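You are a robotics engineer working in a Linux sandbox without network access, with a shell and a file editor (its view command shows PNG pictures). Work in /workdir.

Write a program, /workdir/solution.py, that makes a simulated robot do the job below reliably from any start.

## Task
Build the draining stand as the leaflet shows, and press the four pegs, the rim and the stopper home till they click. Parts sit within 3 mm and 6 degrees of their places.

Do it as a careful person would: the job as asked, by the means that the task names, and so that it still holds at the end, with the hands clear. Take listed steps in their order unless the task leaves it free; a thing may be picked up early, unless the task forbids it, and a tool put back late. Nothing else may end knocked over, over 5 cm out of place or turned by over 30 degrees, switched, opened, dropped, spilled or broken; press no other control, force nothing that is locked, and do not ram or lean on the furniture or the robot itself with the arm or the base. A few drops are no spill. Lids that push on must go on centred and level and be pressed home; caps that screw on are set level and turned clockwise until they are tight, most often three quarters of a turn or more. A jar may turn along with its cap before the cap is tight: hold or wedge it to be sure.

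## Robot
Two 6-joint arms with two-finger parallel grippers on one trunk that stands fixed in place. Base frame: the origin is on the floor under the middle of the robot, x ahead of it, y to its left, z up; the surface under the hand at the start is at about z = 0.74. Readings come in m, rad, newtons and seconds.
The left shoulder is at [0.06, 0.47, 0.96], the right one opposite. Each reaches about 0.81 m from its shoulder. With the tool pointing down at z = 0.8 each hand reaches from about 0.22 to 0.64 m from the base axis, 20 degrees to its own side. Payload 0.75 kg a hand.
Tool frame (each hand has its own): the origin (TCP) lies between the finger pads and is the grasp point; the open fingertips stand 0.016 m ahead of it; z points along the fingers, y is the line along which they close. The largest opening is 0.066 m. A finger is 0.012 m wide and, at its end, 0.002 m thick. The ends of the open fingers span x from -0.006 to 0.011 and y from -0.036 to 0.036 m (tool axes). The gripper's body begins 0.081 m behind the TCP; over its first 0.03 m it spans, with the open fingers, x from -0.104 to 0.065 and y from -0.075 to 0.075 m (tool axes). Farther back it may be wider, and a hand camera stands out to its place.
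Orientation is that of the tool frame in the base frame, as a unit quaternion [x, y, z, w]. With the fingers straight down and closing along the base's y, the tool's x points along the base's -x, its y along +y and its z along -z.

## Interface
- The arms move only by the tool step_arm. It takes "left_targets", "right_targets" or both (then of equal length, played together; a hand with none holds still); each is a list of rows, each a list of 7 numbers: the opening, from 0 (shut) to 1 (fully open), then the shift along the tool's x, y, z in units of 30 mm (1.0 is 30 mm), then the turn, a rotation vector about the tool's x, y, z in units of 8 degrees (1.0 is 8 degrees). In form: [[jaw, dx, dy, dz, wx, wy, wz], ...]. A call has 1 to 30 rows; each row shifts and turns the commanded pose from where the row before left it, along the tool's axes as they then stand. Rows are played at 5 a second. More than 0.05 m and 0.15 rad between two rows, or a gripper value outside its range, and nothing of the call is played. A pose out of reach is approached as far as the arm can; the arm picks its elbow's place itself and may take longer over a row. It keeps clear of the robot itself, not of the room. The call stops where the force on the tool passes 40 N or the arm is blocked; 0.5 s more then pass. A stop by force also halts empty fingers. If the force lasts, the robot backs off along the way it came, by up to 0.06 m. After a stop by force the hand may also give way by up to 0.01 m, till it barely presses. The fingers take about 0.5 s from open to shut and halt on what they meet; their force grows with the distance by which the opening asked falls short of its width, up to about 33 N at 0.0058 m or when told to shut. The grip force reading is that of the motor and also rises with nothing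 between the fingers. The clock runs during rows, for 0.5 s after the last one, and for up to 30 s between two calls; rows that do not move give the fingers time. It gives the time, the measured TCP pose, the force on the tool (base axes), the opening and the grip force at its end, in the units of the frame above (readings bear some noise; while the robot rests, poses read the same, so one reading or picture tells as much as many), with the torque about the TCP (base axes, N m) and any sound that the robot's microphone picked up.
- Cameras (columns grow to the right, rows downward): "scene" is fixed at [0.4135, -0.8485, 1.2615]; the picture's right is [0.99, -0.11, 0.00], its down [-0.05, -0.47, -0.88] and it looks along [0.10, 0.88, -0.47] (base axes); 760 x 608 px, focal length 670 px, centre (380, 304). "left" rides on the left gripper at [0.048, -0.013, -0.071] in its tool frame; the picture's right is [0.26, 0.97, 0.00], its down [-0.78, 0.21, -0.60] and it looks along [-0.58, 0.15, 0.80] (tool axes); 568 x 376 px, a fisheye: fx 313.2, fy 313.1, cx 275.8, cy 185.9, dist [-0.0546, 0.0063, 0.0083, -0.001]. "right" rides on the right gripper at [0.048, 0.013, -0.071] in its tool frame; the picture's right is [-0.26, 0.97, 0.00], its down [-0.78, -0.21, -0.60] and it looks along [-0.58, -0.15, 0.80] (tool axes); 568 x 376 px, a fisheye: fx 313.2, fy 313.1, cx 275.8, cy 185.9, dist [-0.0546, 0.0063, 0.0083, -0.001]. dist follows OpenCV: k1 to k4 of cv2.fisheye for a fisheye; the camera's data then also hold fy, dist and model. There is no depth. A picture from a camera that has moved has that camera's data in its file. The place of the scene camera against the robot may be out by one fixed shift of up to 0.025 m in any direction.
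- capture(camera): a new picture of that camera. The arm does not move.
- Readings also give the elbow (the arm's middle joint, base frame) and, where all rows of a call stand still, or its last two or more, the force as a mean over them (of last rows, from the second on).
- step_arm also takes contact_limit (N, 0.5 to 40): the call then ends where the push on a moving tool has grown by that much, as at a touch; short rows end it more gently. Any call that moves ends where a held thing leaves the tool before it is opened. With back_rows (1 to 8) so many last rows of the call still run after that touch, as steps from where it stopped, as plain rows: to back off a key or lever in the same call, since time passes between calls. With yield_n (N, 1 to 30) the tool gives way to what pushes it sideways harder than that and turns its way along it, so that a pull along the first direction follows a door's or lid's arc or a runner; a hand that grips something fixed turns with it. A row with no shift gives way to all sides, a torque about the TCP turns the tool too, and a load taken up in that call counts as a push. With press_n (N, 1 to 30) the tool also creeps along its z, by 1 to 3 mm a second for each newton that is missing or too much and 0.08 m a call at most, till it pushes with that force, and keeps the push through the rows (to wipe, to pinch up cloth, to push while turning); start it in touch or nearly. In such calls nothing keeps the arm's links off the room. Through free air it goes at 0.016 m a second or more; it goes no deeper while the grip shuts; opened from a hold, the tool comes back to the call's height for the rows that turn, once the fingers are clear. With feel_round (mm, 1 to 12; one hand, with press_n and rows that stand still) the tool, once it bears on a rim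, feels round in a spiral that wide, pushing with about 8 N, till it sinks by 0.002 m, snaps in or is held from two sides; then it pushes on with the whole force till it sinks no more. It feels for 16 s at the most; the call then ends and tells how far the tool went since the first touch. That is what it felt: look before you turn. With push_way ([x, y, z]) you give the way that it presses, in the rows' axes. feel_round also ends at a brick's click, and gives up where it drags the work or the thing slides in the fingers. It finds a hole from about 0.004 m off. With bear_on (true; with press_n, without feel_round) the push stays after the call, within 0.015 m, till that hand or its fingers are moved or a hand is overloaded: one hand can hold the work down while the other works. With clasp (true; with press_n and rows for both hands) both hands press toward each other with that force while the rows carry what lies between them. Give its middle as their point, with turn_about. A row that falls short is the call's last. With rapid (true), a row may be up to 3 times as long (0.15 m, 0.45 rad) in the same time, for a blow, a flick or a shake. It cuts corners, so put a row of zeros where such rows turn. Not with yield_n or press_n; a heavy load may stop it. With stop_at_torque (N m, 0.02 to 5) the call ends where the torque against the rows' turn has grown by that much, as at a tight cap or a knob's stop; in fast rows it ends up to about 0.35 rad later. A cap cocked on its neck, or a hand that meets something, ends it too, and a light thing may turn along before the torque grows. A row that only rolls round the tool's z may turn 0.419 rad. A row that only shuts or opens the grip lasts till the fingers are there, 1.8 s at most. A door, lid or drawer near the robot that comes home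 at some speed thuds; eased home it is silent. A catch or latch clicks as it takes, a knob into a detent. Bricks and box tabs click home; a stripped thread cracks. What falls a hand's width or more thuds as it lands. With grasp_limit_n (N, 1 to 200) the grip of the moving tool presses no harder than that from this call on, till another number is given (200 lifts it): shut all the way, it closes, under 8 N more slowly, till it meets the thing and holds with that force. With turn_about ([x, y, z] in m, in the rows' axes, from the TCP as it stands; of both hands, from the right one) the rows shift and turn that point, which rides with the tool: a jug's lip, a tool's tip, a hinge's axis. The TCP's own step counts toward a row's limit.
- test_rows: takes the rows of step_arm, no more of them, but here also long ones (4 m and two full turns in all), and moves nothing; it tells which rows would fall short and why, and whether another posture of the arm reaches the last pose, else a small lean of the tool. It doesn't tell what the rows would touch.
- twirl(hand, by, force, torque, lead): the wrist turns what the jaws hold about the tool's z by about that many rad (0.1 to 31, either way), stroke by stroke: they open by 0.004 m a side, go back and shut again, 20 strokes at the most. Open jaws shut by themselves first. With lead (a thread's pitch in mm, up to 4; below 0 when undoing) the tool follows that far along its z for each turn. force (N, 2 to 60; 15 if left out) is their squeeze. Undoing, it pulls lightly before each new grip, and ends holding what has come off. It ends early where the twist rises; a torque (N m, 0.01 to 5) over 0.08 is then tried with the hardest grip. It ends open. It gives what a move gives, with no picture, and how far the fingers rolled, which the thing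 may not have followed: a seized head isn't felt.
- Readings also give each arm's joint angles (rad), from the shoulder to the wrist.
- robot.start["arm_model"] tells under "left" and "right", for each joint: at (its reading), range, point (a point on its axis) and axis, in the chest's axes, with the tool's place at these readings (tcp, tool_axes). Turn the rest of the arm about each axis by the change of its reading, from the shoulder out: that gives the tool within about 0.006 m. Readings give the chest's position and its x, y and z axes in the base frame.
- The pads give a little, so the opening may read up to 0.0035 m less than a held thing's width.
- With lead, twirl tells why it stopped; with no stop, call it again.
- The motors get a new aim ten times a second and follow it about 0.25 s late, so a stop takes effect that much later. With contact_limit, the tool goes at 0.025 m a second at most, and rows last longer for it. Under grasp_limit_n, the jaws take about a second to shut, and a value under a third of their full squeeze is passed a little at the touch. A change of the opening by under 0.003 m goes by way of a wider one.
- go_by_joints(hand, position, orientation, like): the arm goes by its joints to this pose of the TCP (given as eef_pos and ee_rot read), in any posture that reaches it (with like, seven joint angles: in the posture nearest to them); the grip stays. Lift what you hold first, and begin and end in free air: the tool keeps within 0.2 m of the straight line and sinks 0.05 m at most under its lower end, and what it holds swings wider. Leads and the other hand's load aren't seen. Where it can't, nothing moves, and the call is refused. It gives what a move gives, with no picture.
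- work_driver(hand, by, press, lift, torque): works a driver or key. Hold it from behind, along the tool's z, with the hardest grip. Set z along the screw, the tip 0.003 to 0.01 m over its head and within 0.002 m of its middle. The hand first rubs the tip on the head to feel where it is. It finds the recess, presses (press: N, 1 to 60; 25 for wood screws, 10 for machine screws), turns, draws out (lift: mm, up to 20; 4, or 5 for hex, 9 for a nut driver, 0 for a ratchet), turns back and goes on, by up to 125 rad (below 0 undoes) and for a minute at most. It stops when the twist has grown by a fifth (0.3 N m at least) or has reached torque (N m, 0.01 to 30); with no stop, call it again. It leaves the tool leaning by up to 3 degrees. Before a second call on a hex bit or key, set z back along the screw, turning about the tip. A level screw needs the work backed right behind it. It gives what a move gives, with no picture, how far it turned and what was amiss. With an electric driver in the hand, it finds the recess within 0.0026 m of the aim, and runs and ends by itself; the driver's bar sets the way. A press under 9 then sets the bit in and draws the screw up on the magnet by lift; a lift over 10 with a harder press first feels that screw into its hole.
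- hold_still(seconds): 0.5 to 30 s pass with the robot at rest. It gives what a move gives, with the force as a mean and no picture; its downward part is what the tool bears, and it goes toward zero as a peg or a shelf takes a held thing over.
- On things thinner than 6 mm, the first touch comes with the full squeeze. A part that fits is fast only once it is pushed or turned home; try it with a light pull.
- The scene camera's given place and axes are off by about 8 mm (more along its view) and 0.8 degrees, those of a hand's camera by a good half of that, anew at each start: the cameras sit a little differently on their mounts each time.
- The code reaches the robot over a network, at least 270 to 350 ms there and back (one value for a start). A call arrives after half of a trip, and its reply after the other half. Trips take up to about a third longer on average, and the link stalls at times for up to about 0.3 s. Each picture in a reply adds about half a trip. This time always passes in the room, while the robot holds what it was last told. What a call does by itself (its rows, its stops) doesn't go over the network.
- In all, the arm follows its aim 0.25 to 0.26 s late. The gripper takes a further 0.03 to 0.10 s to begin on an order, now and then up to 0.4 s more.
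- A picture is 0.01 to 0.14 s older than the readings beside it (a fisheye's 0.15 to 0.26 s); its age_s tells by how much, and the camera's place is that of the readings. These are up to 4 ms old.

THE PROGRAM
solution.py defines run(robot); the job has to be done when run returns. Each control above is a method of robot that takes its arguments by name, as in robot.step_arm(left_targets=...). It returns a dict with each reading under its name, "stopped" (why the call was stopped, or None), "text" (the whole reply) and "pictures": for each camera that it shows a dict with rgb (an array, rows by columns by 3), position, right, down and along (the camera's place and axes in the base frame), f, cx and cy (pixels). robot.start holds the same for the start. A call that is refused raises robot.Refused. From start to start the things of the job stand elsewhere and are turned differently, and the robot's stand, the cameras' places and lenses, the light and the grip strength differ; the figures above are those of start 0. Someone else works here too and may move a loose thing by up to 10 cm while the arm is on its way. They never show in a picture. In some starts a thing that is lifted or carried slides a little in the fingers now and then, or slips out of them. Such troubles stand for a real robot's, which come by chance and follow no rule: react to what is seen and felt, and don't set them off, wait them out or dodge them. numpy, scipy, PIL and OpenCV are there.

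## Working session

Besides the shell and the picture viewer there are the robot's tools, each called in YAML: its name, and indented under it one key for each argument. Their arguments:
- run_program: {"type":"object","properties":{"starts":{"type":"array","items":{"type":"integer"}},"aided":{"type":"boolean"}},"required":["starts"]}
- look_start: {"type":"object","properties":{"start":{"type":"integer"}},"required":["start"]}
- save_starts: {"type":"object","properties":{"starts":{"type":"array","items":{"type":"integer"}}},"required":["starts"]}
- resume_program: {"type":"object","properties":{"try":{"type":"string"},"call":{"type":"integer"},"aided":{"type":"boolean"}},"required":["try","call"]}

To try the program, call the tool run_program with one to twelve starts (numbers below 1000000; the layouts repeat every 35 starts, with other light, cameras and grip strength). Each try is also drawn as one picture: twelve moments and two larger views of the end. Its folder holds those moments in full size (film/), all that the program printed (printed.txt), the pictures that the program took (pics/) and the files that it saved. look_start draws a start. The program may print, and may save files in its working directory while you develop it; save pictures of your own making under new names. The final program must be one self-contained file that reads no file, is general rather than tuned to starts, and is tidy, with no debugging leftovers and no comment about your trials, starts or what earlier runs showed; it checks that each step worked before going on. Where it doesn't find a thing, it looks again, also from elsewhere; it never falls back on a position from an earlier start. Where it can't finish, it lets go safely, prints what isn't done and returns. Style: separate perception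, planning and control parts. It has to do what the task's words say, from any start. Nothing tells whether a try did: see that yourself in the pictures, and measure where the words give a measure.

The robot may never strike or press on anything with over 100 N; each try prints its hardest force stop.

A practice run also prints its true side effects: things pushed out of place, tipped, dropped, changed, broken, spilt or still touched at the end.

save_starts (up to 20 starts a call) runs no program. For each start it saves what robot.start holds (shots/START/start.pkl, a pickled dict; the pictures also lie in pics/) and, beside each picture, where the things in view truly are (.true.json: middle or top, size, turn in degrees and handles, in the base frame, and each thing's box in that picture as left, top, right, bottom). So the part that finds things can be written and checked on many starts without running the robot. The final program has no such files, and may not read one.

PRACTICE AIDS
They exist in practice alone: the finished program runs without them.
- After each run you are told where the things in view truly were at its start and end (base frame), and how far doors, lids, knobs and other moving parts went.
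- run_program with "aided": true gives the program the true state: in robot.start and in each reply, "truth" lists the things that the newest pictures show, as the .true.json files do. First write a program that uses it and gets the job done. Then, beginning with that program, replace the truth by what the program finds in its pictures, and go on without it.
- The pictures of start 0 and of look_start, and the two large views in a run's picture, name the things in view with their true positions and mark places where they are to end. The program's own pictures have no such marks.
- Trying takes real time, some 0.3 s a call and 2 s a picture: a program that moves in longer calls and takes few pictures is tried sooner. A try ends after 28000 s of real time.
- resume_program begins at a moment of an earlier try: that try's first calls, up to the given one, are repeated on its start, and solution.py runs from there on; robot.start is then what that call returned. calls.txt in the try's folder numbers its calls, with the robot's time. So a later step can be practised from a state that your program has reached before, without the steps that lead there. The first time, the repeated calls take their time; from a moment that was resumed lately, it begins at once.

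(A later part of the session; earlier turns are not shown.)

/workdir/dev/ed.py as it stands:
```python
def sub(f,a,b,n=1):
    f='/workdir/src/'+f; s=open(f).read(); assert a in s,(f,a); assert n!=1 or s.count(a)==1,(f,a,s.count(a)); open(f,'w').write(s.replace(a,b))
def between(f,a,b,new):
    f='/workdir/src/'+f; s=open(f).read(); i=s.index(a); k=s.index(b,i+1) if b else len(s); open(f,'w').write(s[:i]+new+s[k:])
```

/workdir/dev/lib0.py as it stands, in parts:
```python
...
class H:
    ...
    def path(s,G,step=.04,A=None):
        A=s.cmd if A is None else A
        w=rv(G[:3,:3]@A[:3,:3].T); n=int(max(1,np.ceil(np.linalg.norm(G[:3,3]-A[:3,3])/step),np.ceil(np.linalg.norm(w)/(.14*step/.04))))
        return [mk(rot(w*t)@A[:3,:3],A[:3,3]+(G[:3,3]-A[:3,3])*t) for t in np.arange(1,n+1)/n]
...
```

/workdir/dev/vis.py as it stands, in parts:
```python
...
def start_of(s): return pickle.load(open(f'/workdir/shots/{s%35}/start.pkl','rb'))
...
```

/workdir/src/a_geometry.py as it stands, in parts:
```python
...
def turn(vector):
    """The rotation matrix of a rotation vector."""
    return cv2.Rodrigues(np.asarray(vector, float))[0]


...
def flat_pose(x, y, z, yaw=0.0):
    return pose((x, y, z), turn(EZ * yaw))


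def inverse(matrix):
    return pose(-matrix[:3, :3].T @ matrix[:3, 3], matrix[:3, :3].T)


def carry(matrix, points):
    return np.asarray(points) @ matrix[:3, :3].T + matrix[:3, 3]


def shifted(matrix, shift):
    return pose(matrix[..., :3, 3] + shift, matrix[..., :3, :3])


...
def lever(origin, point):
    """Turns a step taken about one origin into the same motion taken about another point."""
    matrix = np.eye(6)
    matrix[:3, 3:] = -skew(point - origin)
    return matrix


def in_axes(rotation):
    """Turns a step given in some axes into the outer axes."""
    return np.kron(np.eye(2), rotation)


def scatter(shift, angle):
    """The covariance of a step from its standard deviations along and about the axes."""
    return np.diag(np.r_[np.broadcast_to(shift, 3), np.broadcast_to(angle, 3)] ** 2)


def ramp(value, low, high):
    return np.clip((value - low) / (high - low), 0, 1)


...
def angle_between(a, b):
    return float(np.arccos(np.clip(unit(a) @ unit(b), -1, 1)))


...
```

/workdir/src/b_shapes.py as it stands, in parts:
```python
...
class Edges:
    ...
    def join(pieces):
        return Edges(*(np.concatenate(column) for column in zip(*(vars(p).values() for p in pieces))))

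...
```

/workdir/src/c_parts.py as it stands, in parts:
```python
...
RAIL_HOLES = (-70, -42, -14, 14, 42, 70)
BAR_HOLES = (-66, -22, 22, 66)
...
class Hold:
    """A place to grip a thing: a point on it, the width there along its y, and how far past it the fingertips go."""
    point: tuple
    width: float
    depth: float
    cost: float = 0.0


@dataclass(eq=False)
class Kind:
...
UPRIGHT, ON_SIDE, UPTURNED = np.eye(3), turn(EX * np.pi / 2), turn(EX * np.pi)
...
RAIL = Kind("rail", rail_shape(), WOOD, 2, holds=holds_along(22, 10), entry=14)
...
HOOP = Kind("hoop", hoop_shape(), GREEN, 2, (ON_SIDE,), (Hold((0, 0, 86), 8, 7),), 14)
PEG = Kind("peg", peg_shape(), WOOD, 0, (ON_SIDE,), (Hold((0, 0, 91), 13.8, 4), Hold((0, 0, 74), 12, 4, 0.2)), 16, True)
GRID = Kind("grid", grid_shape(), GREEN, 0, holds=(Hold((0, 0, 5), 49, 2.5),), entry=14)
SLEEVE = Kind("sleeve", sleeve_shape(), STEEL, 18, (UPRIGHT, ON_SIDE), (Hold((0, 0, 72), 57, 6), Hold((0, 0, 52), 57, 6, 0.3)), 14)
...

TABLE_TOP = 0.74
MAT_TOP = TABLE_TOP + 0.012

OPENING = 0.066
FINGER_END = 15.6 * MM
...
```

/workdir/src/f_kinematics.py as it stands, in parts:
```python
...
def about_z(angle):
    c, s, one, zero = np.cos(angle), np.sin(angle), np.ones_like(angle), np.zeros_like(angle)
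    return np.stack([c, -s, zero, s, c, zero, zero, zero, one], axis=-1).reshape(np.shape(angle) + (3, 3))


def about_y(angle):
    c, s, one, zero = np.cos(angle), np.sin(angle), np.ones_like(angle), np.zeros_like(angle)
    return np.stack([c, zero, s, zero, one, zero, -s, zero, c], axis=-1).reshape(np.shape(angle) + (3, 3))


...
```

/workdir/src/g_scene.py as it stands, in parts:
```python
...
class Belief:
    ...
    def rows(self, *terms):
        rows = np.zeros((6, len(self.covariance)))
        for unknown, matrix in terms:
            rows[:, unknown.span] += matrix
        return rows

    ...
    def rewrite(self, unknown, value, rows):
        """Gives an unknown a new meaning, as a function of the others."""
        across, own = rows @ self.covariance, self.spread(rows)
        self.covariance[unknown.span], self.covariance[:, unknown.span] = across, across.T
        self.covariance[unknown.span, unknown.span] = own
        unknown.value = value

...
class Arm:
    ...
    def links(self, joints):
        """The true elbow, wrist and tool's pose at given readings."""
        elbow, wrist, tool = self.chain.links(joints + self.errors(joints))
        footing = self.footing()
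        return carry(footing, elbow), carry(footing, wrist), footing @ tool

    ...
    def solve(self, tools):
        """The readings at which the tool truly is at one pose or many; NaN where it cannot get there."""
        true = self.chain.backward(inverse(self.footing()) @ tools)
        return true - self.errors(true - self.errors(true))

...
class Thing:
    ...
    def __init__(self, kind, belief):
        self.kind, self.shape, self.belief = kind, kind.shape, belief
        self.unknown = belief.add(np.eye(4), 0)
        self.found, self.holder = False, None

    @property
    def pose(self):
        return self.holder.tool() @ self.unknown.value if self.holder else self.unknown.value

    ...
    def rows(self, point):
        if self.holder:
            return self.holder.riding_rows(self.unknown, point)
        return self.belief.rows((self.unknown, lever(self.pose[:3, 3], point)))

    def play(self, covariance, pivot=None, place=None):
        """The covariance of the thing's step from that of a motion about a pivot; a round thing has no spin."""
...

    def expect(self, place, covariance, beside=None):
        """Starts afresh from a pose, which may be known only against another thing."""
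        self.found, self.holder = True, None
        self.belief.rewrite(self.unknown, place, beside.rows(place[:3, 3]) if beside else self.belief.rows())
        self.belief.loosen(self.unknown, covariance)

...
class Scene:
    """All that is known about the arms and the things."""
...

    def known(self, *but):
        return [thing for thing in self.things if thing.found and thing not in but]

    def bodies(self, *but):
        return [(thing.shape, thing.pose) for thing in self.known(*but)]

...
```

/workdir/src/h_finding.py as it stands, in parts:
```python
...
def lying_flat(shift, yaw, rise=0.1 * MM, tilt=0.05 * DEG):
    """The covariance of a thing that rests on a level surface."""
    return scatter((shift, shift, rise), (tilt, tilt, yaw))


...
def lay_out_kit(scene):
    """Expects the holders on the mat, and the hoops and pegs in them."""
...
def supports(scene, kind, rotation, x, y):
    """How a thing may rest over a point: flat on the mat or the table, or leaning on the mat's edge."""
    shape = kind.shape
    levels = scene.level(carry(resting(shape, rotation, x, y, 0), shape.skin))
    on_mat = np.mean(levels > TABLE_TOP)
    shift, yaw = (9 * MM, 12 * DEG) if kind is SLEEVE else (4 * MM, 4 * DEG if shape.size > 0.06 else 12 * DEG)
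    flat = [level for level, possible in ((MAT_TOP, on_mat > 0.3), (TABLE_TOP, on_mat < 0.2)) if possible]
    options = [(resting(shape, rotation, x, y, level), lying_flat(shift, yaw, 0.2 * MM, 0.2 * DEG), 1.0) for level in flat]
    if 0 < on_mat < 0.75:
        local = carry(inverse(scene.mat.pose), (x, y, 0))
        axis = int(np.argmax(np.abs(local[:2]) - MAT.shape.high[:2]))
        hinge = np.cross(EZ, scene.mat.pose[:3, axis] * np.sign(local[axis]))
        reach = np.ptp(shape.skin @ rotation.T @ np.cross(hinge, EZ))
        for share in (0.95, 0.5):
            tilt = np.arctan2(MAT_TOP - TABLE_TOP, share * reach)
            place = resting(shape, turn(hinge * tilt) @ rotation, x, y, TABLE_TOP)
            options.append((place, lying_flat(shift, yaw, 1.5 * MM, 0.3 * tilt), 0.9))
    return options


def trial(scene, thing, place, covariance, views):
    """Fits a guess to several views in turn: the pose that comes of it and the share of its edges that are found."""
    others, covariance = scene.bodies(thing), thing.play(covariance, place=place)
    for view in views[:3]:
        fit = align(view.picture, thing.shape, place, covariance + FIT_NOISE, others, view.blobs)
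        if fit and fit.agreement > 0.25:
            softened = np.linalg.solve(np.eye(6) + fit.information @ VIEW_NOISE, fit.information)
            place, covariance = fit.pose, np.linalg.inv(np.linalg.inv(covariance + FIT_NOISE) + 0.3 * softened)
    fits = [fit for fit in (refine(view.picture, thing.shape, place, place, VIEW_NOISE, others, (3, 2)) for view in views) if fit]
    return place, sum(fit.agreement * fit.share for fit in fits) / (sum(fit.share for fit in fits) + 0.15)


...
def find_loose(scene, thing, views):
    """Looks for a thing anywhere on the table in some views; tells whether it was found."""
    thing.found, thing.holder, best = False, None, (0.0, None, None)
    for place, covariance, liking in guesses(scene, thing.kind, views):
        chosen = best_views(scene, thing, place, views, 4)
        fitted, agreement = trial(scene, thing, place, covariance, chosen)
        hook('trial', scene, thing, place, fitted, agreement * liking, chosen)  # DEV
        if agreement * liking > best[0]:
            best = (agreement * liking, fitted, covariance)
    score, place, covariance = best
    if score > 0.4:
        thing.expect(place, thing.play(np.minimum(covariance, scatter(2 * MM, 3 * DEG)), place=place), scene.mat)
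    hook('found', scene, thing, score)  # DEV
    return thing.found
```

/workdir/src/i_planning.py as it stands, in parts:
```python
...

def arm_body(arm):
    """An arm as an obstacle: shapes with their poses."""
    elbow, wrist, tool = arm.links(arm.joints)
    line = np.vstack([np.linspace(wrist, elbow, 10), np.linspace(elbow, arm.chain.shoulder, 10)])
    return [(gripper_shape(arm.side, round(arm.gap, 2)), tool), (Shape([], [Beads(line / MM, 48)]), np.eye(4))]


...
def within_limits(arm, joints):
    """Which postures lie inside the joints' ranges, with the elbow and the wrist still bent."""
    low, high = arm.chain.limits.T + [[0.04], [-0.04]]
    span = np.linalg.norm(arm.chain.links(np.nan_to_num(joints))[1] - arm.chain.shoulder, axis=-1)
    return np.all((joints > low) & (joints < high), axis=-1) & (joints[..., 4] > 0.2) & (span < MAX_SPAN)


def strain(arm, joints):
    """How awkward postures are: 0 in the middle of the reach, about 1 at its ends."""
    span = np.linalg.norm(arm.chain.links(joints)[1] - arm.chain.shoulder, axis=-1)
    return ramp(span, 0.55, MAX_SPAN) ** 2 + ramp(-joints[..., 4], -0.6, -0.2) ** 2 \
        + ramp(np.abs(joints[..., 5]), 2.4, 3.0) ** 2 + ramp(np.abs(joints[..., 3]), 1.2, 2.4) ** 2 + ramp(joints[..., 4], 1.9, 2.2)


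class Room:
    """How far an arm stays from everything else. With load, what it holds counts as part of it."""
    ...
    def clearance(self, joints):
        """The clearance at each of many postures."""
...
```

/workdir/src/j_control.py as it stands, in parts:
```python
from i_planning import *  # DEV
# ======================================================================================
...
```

View /workdir/v/s.png

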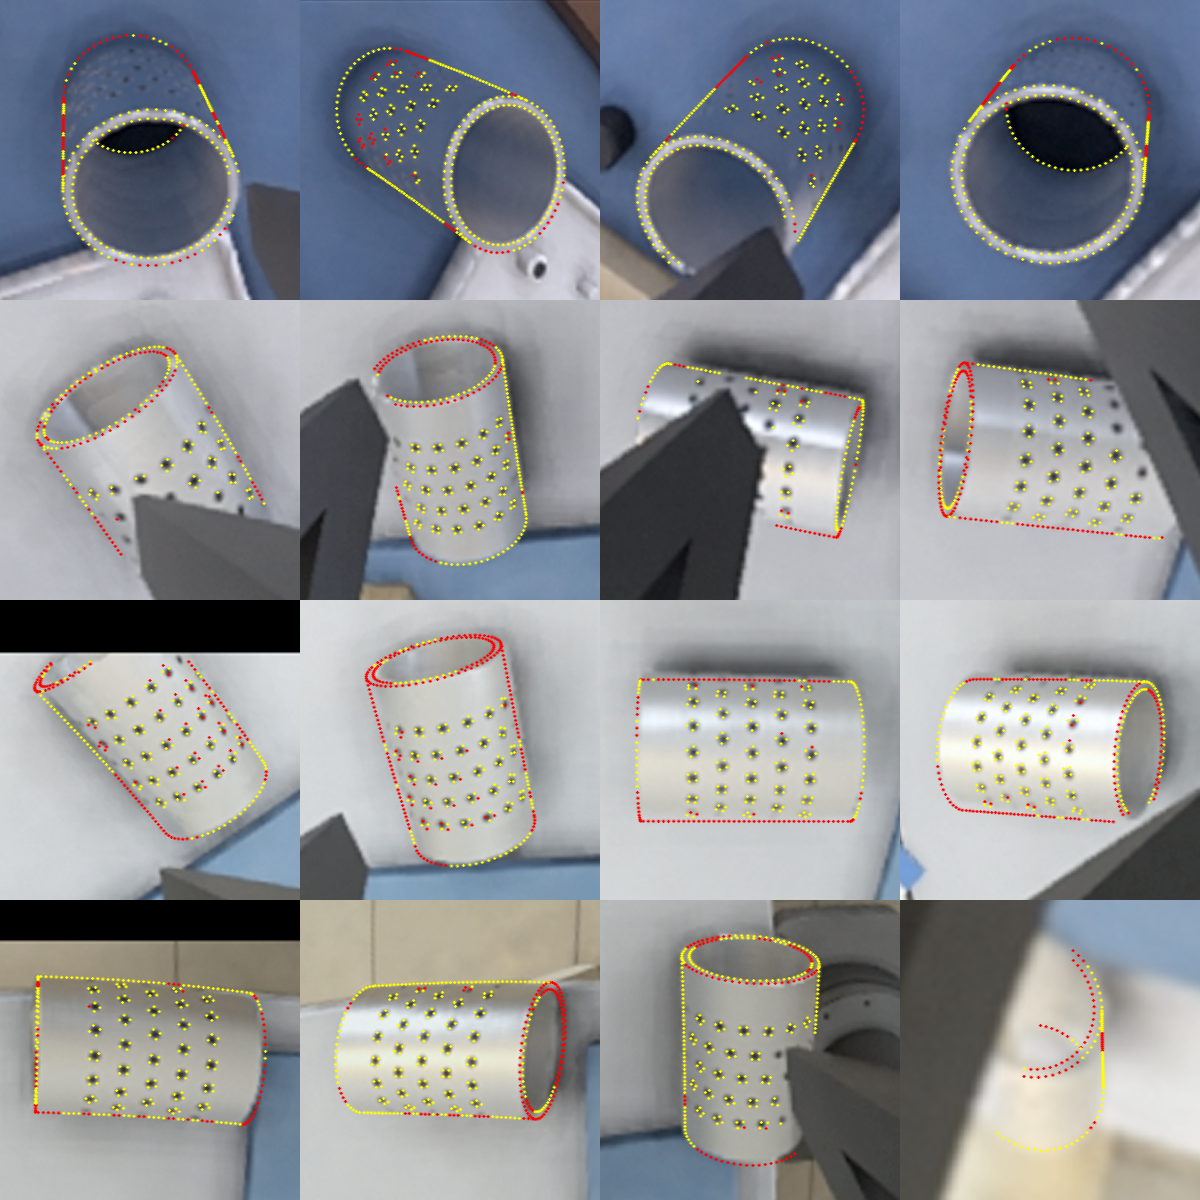

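```bash
cd /workdir/dev; python3 - <<'E'
from ed import *
sub('h_finding.py','''lying_flat(shift, yaw, 1.5 * MM, 0.3 * tilt), 0.9))
    return options
''','''lying_flat(shift, yaw, 1.5 * MM, 0.3 * tilt), 0.9))
    return options
''')
sub('h_finding.py','''    others, covariance = scene.bodies(thing), thing.play(covariance, place=place)
''','''    others, covariance = scene.bodies(thing), thing.play(covariance, place=place) + thing.spin(place, 7 * DEG)
''')
sub('h_finding.py','place=place), scene.mat)','place=place) + thing.spin(place, 2 * DEG), scene.mat)')
sub('g_scene.py','''    def expect(self, place''','''    def spin(self, place, angle):
        """The covariance of a turn about its own axis, for a round thing that shows it."""
        axis = np.r_[0, 0, 0, place[:3, 2]] * (self.kind.folds > 2)
        return np.outer(axis, axis) * angle ** 2

    def expect(self, place''')
sub('g_scene.py','self.found, self.holder = False, None\n\n    @property','self.found, self.holder, self.seat = False, None, None\n\n    @property')
sub('g_scene.py','''    def known(self, *but):''','''    def stand(self):
        """The base and the parts that sit on it."""
        return [self.base] + [thing for thing in self.things if thing.seat is not None]

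    def shake(self, things, covariance, motion=np.eye(4)):
        """Moves things together, and allows for an error in that motion."""
        pivot = carry(motion, things[0].middle)
        spread = np.zeros((len(self.belief.covariance), 6))
        for thing in things:
            place = motion @ thing.pose
            self.belief.rewrite(thing.unknown, place, in_axes(motion[:3, :3]) @ thing.rows(thing.pose[:3, 3]))
            spread[thing.unknown.span] = lever(pivot, place[:3, 3])
        self.belief.covariance += spread @ covariance @ spread.T

    def known(self, *but):''')
sub('i_planning.py','''def arm_body(arm):
    """An arm as an obstacle: shapes with their poses."""
    elbow, wrist, tool = arm.links(arm.joints)''','''def arm_body(arm, joints=None):
    """An arm as an obstacle: shapes with their poses."""
    elbow, wrist, tool = arm.links(arm.joints if joints is None else joints)''')
sub('c_parts.py','holds=(Hold((0, 0, 5), 49, 2.5),)','holds=(Hold((0, 0, 4.8), 49, 2.5), Hold((0, 0, 7.3), 49, 2.5, 0.3))')
sub('c_parts.py','''TABLE_TOP = 0.74
''','''# Where the parts belong, in the frame of the base.
FLOOR, ROW_X, RAIL_Y, BAR_Y, CUP, SPOUT = 6.0, -33.7, 36.6, -62.3, (104.0, 44.6), (103.8, -55.0)


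def seat(x, y, z, yaw=0.0):
    return flat_pose(x * MM, y * MM, z * MM, yaw)


RAIL_SEATS = [seat(ROW_X, RAIL_Y + side, FLOOR) for side in (35, -35)]
HOOP_SEATS = [seat(ROW_X + x, RAIL_Y, FLOOR + 4, np.pi / 2) for x in RAIL_HOLES[::-1]]
GRID_SEAT = SLEEVE_SEAT = seat(*CUP, FLOOR)
RIM_SEAT = seat(*CUP, FLOOR + 77)
STOPPER_SEAT = seat(*SPOUT, FLOOR + 2)
BAR_SEAT = seat(ROW_X, BAR_Y, FLOOR)
PEG_SEATS = [seat(ROW_X + x, BAR_Y, FLOOR + 4) for x in BAR_HOLES]

TABLE_TOP = 0.74
''')
E
cd ../src; git init -q /workdir 2>/dev/null; mv j_control.py k_control.py; sed -i 's/from i_planning/from j_grasping/' k_control.py
cat > j_grasping.py <<'E'
from i_planning import *  # DEV
# ======================================================================================
# Planning, part 3: how to grip a thing so that it can be both picked up and put in its place.
# ======================================================================================

DOWNWARD = turn(EY * np.pi)
PAD_X = 4 * MM              # the middle of the fingertips in the tool's x
HOVER = 45 * MM
LEANS = np.arange(-170, 181, 10) * DEG


@dataclass
class Grasp:
    """A pose of the tool in a thing's frame, and the opening with which the fingers come to it."""
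    arm: Arm
    hold: Hold
    tool: np.ndarray
    gap: float
    cost: float = 0.0

    @property
    def width(self):
        return self.hold.width * MM


def spins(kind):
    """The turns about its axis after which a part fits as well as before."""
    count = 24 if kind.round else kind.folds
    return pose(rotation=about_z(np.arange(count) * 2 * np.pi / count))


def ends(kind):
    """The ways up in which a part fits: the sleeve's ends are alike."""
    return [np.eye(4)] + [pose(EZ * kind.shape.high[2], UPTURNED)] * (kind is SLEEVE)


def gripping(hold, lean):
    point = pose(np.array(hold.point) * MM, about_z(hold.facing) @ about_y(lean) @ DOWNWARD)
    return point @ pose((-PAD_X, 0, hold.depth * MM - FINGER_END))


def openings(hold):
    return [min((hold.width + spare) * MM, OPENING) for spare in (17, 9)]


def awkwardness(arm, tools, rise):
    """The cost of the postures at poses of the tool and straight above them; infinite where out of reach."""
    low, high = arm.solve(tools), arm.solve(shifted(tools, rise * EZ))
    fine = within_limits(arm, low) & within_limits(arm, high) & (tools[..., 2, 2] < -0.15) & (np.abs(high - low).max(axis=-1) < 0.7)
    lean = np.arccos(np.clip(-tools[..., 2, 2], -1, 1))
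    return np.where(fine, strain(arm, np.nan_to_num(low)) + 0.3 * strain(arm, np.nan_to_num(high)) + 0.8 * lean ** 2, np.inf)


def tightness(room, tools, rise):
    """The cost of having little room at poses of the tool and on the way up from them; infinite with none."""
    ladder = shifted(tools[:, None], np.outer([0, 0.3, 1], rise * EZ))
    gaps = room.clearance(room.arm.solve(ladder).reshape(-1, 6)).reshape(-1, 3)
    return np.where(gaps.min(axis=1) > 0.8 * MM, 0.5 * ramp(-gaps[:, 0], -4 * MM, 0) + 0.5 * ramp(-gaps[:, 1], -5 * MM, 0), np.inf)


def cheapest(room, tools, costs, rise):
    """The index and the whole cost of the best among poses of the tool."""
    best = (None, np.inf)
    order = np.argsort(costs)[:np.isfinite(costs).sum()]
    for batch in np.array_split(order, len(order) // 4 + 1):
        if not len(batch) or costs[batch[0]] > best[1] - 0.3:
            break
        total = costs[batch] + tightness(room, tools[batch], rise)
        if total.min() < best[1]:
            best = (batch[np.argmin(total)], total.min())
    return best


def release_gap(width):
    return min(width + 8 * MM, OPENING)


def choose_grasp(scene, arm, thing, places, source=None, holds=None, beat=np.inf):
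    """The best grasp of a thing, at its pose or at source, with which it can be put at one of some places; None if there is none."""
    kind, source, families = thing.kind, thing.pose if source is None else source, []
    turns = spins(kind)
    if kind.folds == 1:
        turns = np.eye(4)[None]
    for end, hold in itertools.product(ends(kind), holds or kind.holds):
        for lean in LEANS:
            tool = gripping(hold, lean)
            picks = source @ end @ turns @ tool
            if picks[:, 2, 2].min() < -0.15:
                puts = (places[:, None] @ turns @ tool).reshape(-1, 4, 4) if len(places) else picks
                costs = awkwardness(arm, picks, HOVER), awkwardness(arm, puts, HOVER + kind.entry * MM)
                families.append((hold.cost + costs[0].min() + costs[1].min(), hold, picks, puts, costs))
    best, rooms = None, {}

    def room(gap, putting):
        if (gap, putting) not in rooms:
            rooms[gap, putting] = Room(scene, arm, gap, (thing,), alone=True)
            rooms[gap, putting].obstacles += [] if putting else [(thing.shape, source)]
        return rooms[gap, putting]

    for least, hold, picks, puts, costs in sorted(families, key=lambda family: family[0]):
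        if least >= (best.cost - 0.4 if best else beat):
            break
        put_cost = cheapest(room(release_gap(hold.width * MM), True), puts, costs[1], HOVER)[1] if len(places) else 0
        for narrow, gap in enumerate(openings(hold) if np.isfinite(put_cost) else ()):
            k, pick_cost = cheapest(room(gap, False), picks, costs[0], HOVER)
            cost = hold.cost + pick_cost + put_cost + 0.3 * narrow
            if cost < (best.cost if best else beat):
                best = Grasp(arm, hold, inverse(source) @ picks[k], gap, cost)
    return best


def choose_placing(scene, thing, places, width):
    """Of the places for a held thing and their like turns, the one that its arm can best put it at; None if there is none."""
    arm, kind = thing.holder, thing.kind
    options = np.concatenate([(places[:, None] @ spins(kind) @ end).reshape(-1, 4, 4) for end in ends(kind)])
    tools = options @ inverse(thing.unknown.value)
    costs = awkwardness(arm, tools, HOVER + kind.entry * MM) + 0.05 * np.nan_to_num(np.abs(arm.solve(tools) - arm.joints).max(axis=1))
    k, _ = cheapest(Room(scene, arm, release_gap(width), load=False, alone=True), tools, costs, HOVER)
    return None if k is None else options[k]
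E
python3 - <<'E'
import sys; sys.path.insert(0,'../dev')
from ed import *
sub('c_parts.py','''    cost: float = 0.0

''','''    cost: float = 0.0
    facing: float = 0.0                 # turns that y about the thing's z

''')
E
cd ../dev; cat > p1.py <<'E'
from t3 import *
S=Scene(start_of(0)); S.surveyed=True
def setup(dx,dy,bx,by,yaw=-90):
    ex=scatter(1e-4,1e-4)
    for t in S.things: t.found=False
    S.mat.expect(pose((.4795+dx,.015+dy,.752)),ex); S.base.expect(flat_pose(bx,by,.752,yaw*DEG),ex); lay_out_kit(S)
    S.bar.expect(flat_pose(.40+dx,-.28+dy,.752,90*DEG),ex); S.rails[0].expect(flat_pose(.365+dx,.32+dy,.752,90*DEG),ex); S.rails[1].expect(flat_pose(.42+dx,.32+dy,.752,90*DEG),ex)
    for t,x,y in((S.grid,.5,-.2),(S.sleeve,.49,-.3),(S.rim,.49,-.38),(S.stopper,.34,-.2)): t.expect(pose((x+dx,y+dy,.752)),ex)
def job():
    out=[]
    for t,s in[*zip(S.rails,RAIL_SEATS),*zip(S.hoops,HOOP_SEATS),(S.grid,GRID_SEAT),(S.sleeve,SLEEVE_SEAT),(S.rim,RIM_SEAT),(S.stopper,STOPPER_SEAT),(S.bar,BAR_SEAT),*zip(S.pegs,PEG_SEATS)]:
        a=S.left if t.kind in(RAIL,HOOP) else S.right
        g=choose_grasp(S,a,t,(S.base.pose@s)[None]); out.append(f'{g.cost:.1f}/{angle_between(g.tool[:3,2],-EZ)/DEG:2.0f}' if g else '  --  ')
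        t.expect(S.base.pose@s,scatter(1e-4,1e-4))
    return ' '.join(out)
print(' '*22,'rail   rail   hoop1  hoop2  hoop3  hoop4  hoop5  hoop6  grid   sleeve rim    stop   bar    peg1')
for dx,dy in((0,0),(0,.05),(.05,0),(.05,.1),(-.05,.1)):
    for bx,by in((.525,.015),(.47,.015),(.425,.015),(.425,-.06)):
        t0=time.time(); setup(dx,dy,bx+dx,by+dy); print(f'{dx:5} {dy:4} {bx+dx:.3f} {by+dy:6.3f}',job(),f'{time.time()-t0:.0f}s')
E
python3 p1.py
```

```text
                       rail   rail   hoop1  hoop2  hoop3  hoop4  hoop5  hoop6  grid   sleeve rim    stop   bar    peg1
    0    0 0.525  0.015   --   0.8/30 2.9/60 1.9/50 1.5/40 0.9/30 0.7/30 0.4/20   --   0.5/30 0.4/30 0.0/ 0 1.9/30 1.3/50 0.8/40 0.4/30 0.2/20 1s
    0    0 0.470  0.015 1.2/30 0.1/10 1.5/40 1.0/30 0.5/30 0.3/20 0.2/20 0.1/10   --   0.2/20 0.2/20 0.0/ 0 0.4/20 0.8/40 0.4/30 0.2/20 0.1/10 2s
    0    0 0.425  0.015 0.4/20 0.0/ 0 0.9/30 0.5/30 0.2/20 0.1/10 0.0/10 0.0/ 0   --   0.1/10 0.0/10 0.0/ 0 0.5/20 0.6/30 0.3/20 0.1/10 0.0/ 0 2s
    0    0 0.425 -0.060 1.4/40 0.3/20   --   2.5/50 1.6/40 0.9/30 0.5/20 0.2/20   --   0.0/ 0 0.0/ 0 0.2/ 0 0.0/ 0 0.2/20 0.1/10 0.0/10 0.0/ 0 2s
    0 0.05 0.525  0.065 2.4/40 0.4/20 1.4/40 1.0/30 0.7/30 0.5/20 0.2/20 0.2/20   --   0.7/30 0.7/30 0.2/10 2.4/40 2.4/60 1.4/50 0.8/40 0.5/30 2s
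    0 0.05 0.470  0.065 0.6/20 0.0/ 0 0.6/30 0.4/20 0.2/20 0.1/10 0.0/10 0.0/ 0   --   0.4/20 0.4/20 0.0/ 0 1.9/30 1.5/50 0.8/40 0.5/30 0.2/20 2s
    0 0.05 0.425  0.065 0.1/10 0.0/ 0 0.3/20 0.2/20 0.1/10 0.0/ 0 0.0/ 0 0.0/ 0   --   0.2/20 0.2/20 0.0/ 0 0.8/20 1.2/40 0.7/30 0.4/20 0.2/20 2s
    0 0.05 0.425 -0.010 0.7/30 0.0/10 1.7/40 0.9/30 0.6/30 0.2/20 0.1/10 0.0/10   --   0.0/ 0 0.0/ 0 0.2/ 0 0.1/10 0.4/30 0.2/20 0.1/10 0.0/10 2s
 0.05    0 0.575  0.015   --   2.3/40   --     --   2.5/50 2.0/40 1.7/30 1.0/30   --   0.8/40 0.8/40 0.2/20 2.5/40 2.0/50 1.2/40 0.8/40 0.4/30 1s
 0.05    0 0.520  0.015   --   0.7/30 2.7/60 1.8/40 1.3/40 0.8/30 0.5/30 0.3/20   --   0.5/30 0.4/30 0.0/ 0 1.9/30 1.3/40 0.8/40 0.4/30 0.2/20 2s
 0.05    0 0.475  0.015 1.3/40 0.2/10 1.6/40 1.0/40 0.5/30 0.4/20 0.2/20 0.1/10   --   0.2/20 0.2/20 0.0/ 0 0.4/20 0.8/40 0.5/30 0.2/20 0.2/20 2s
 0.05    0 0.475 -0.060 3.5/40 0.9/30   --     --   2.6/50 1.8/40 1.0/30 0.6/30   --   0.1/ 0 0.0/10 0.2/ 0 0.0/10 0.4/30 0.3/20 0.2/20 0.2/20 2s
 0.05  0.1 0.575  0.115   --   0.7/20 1.6/40 1.2/30 0.7/30 0.6/30 0.4/20 0.2/20   --   2.0/50 1.9/50 0.6/30   --     --     --   2.4/60 1.4/50 1s
 0.05  0.1 0.520  0.115 1.1/30 0.0/10 0.6/30 0.5/20 0.2/20 0.2/20 0.1/10 0.0/10   --   1.0/40 1.0/40 0.3/20   --     --   2.5/60 1.4/50 0.8/40 1s
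 0.05  0.1 0.475  0.115 0.2/10 0.0/ 0 0.2/20 0.2/20 0.1/10 0.0/10 0.0/ 0 0.0/ 0   --   0.7/30 0.7/30 0.2/20 2.5/40 3.0/60 1.7/50 0.9/40 0.5/30 1s
 0.05  0.1 0.475  0.040 0.8/30 0.0/10 1.2/30 0.7/30 0.5/20 0.2/20 0.1/10 0.0/10   --   0.2/20 0.2/20 0.2/ 0 1.0/20 1.2/40 0.8/40 0.4/30 0.3/20 2s
-0.05  0.1 0.475  0.115 0.2/10 0.0/ 0 0.2/20 0.1/10 0.1/10 0.0/10 0.0/ 0 0.0/ 0   --   0.7/30 0.7/30 0.2/20 2.6/40 3.0/60 1.7/50 0.9/40 0.5/30 1s
-0.05  0.1 0.420  0.115 0.1/10 0.0/ 0 0.0/10 0.0/ 0 0.0/ 0 0.0/ 0 0.0/ 0 0.0/ 0   --   0.4/20 0.4/20 0.0/10 2.0/30 2.2/50 1.3/40 0.7/30 0.4/30 1s
-0.05  0.1 0.375  0.115 0.1/10 0.0/ 0 0.0/ 0 0.0/ 0 0.0/ 0 0.0/ 0 0.0/ 0 0.0/ 0   --   0.2/20 0.2/20 0.0/ 0 1.9/30 1.7/50 0.9/40 0.5/30 0.2/20 2s
-0.05  0.1 0.375  0.040 0.1/10 0.0/ 0 0.2/20 0.1/10 0.0/ 0 0.0/ 0 0.0/ 0 0.0/ 0   --   0.0/ 0 0.0/ 0 0.2/ 0 0.3/20 0.6/30 0.3/20 0.1/10 0.0/ 0 2s
```

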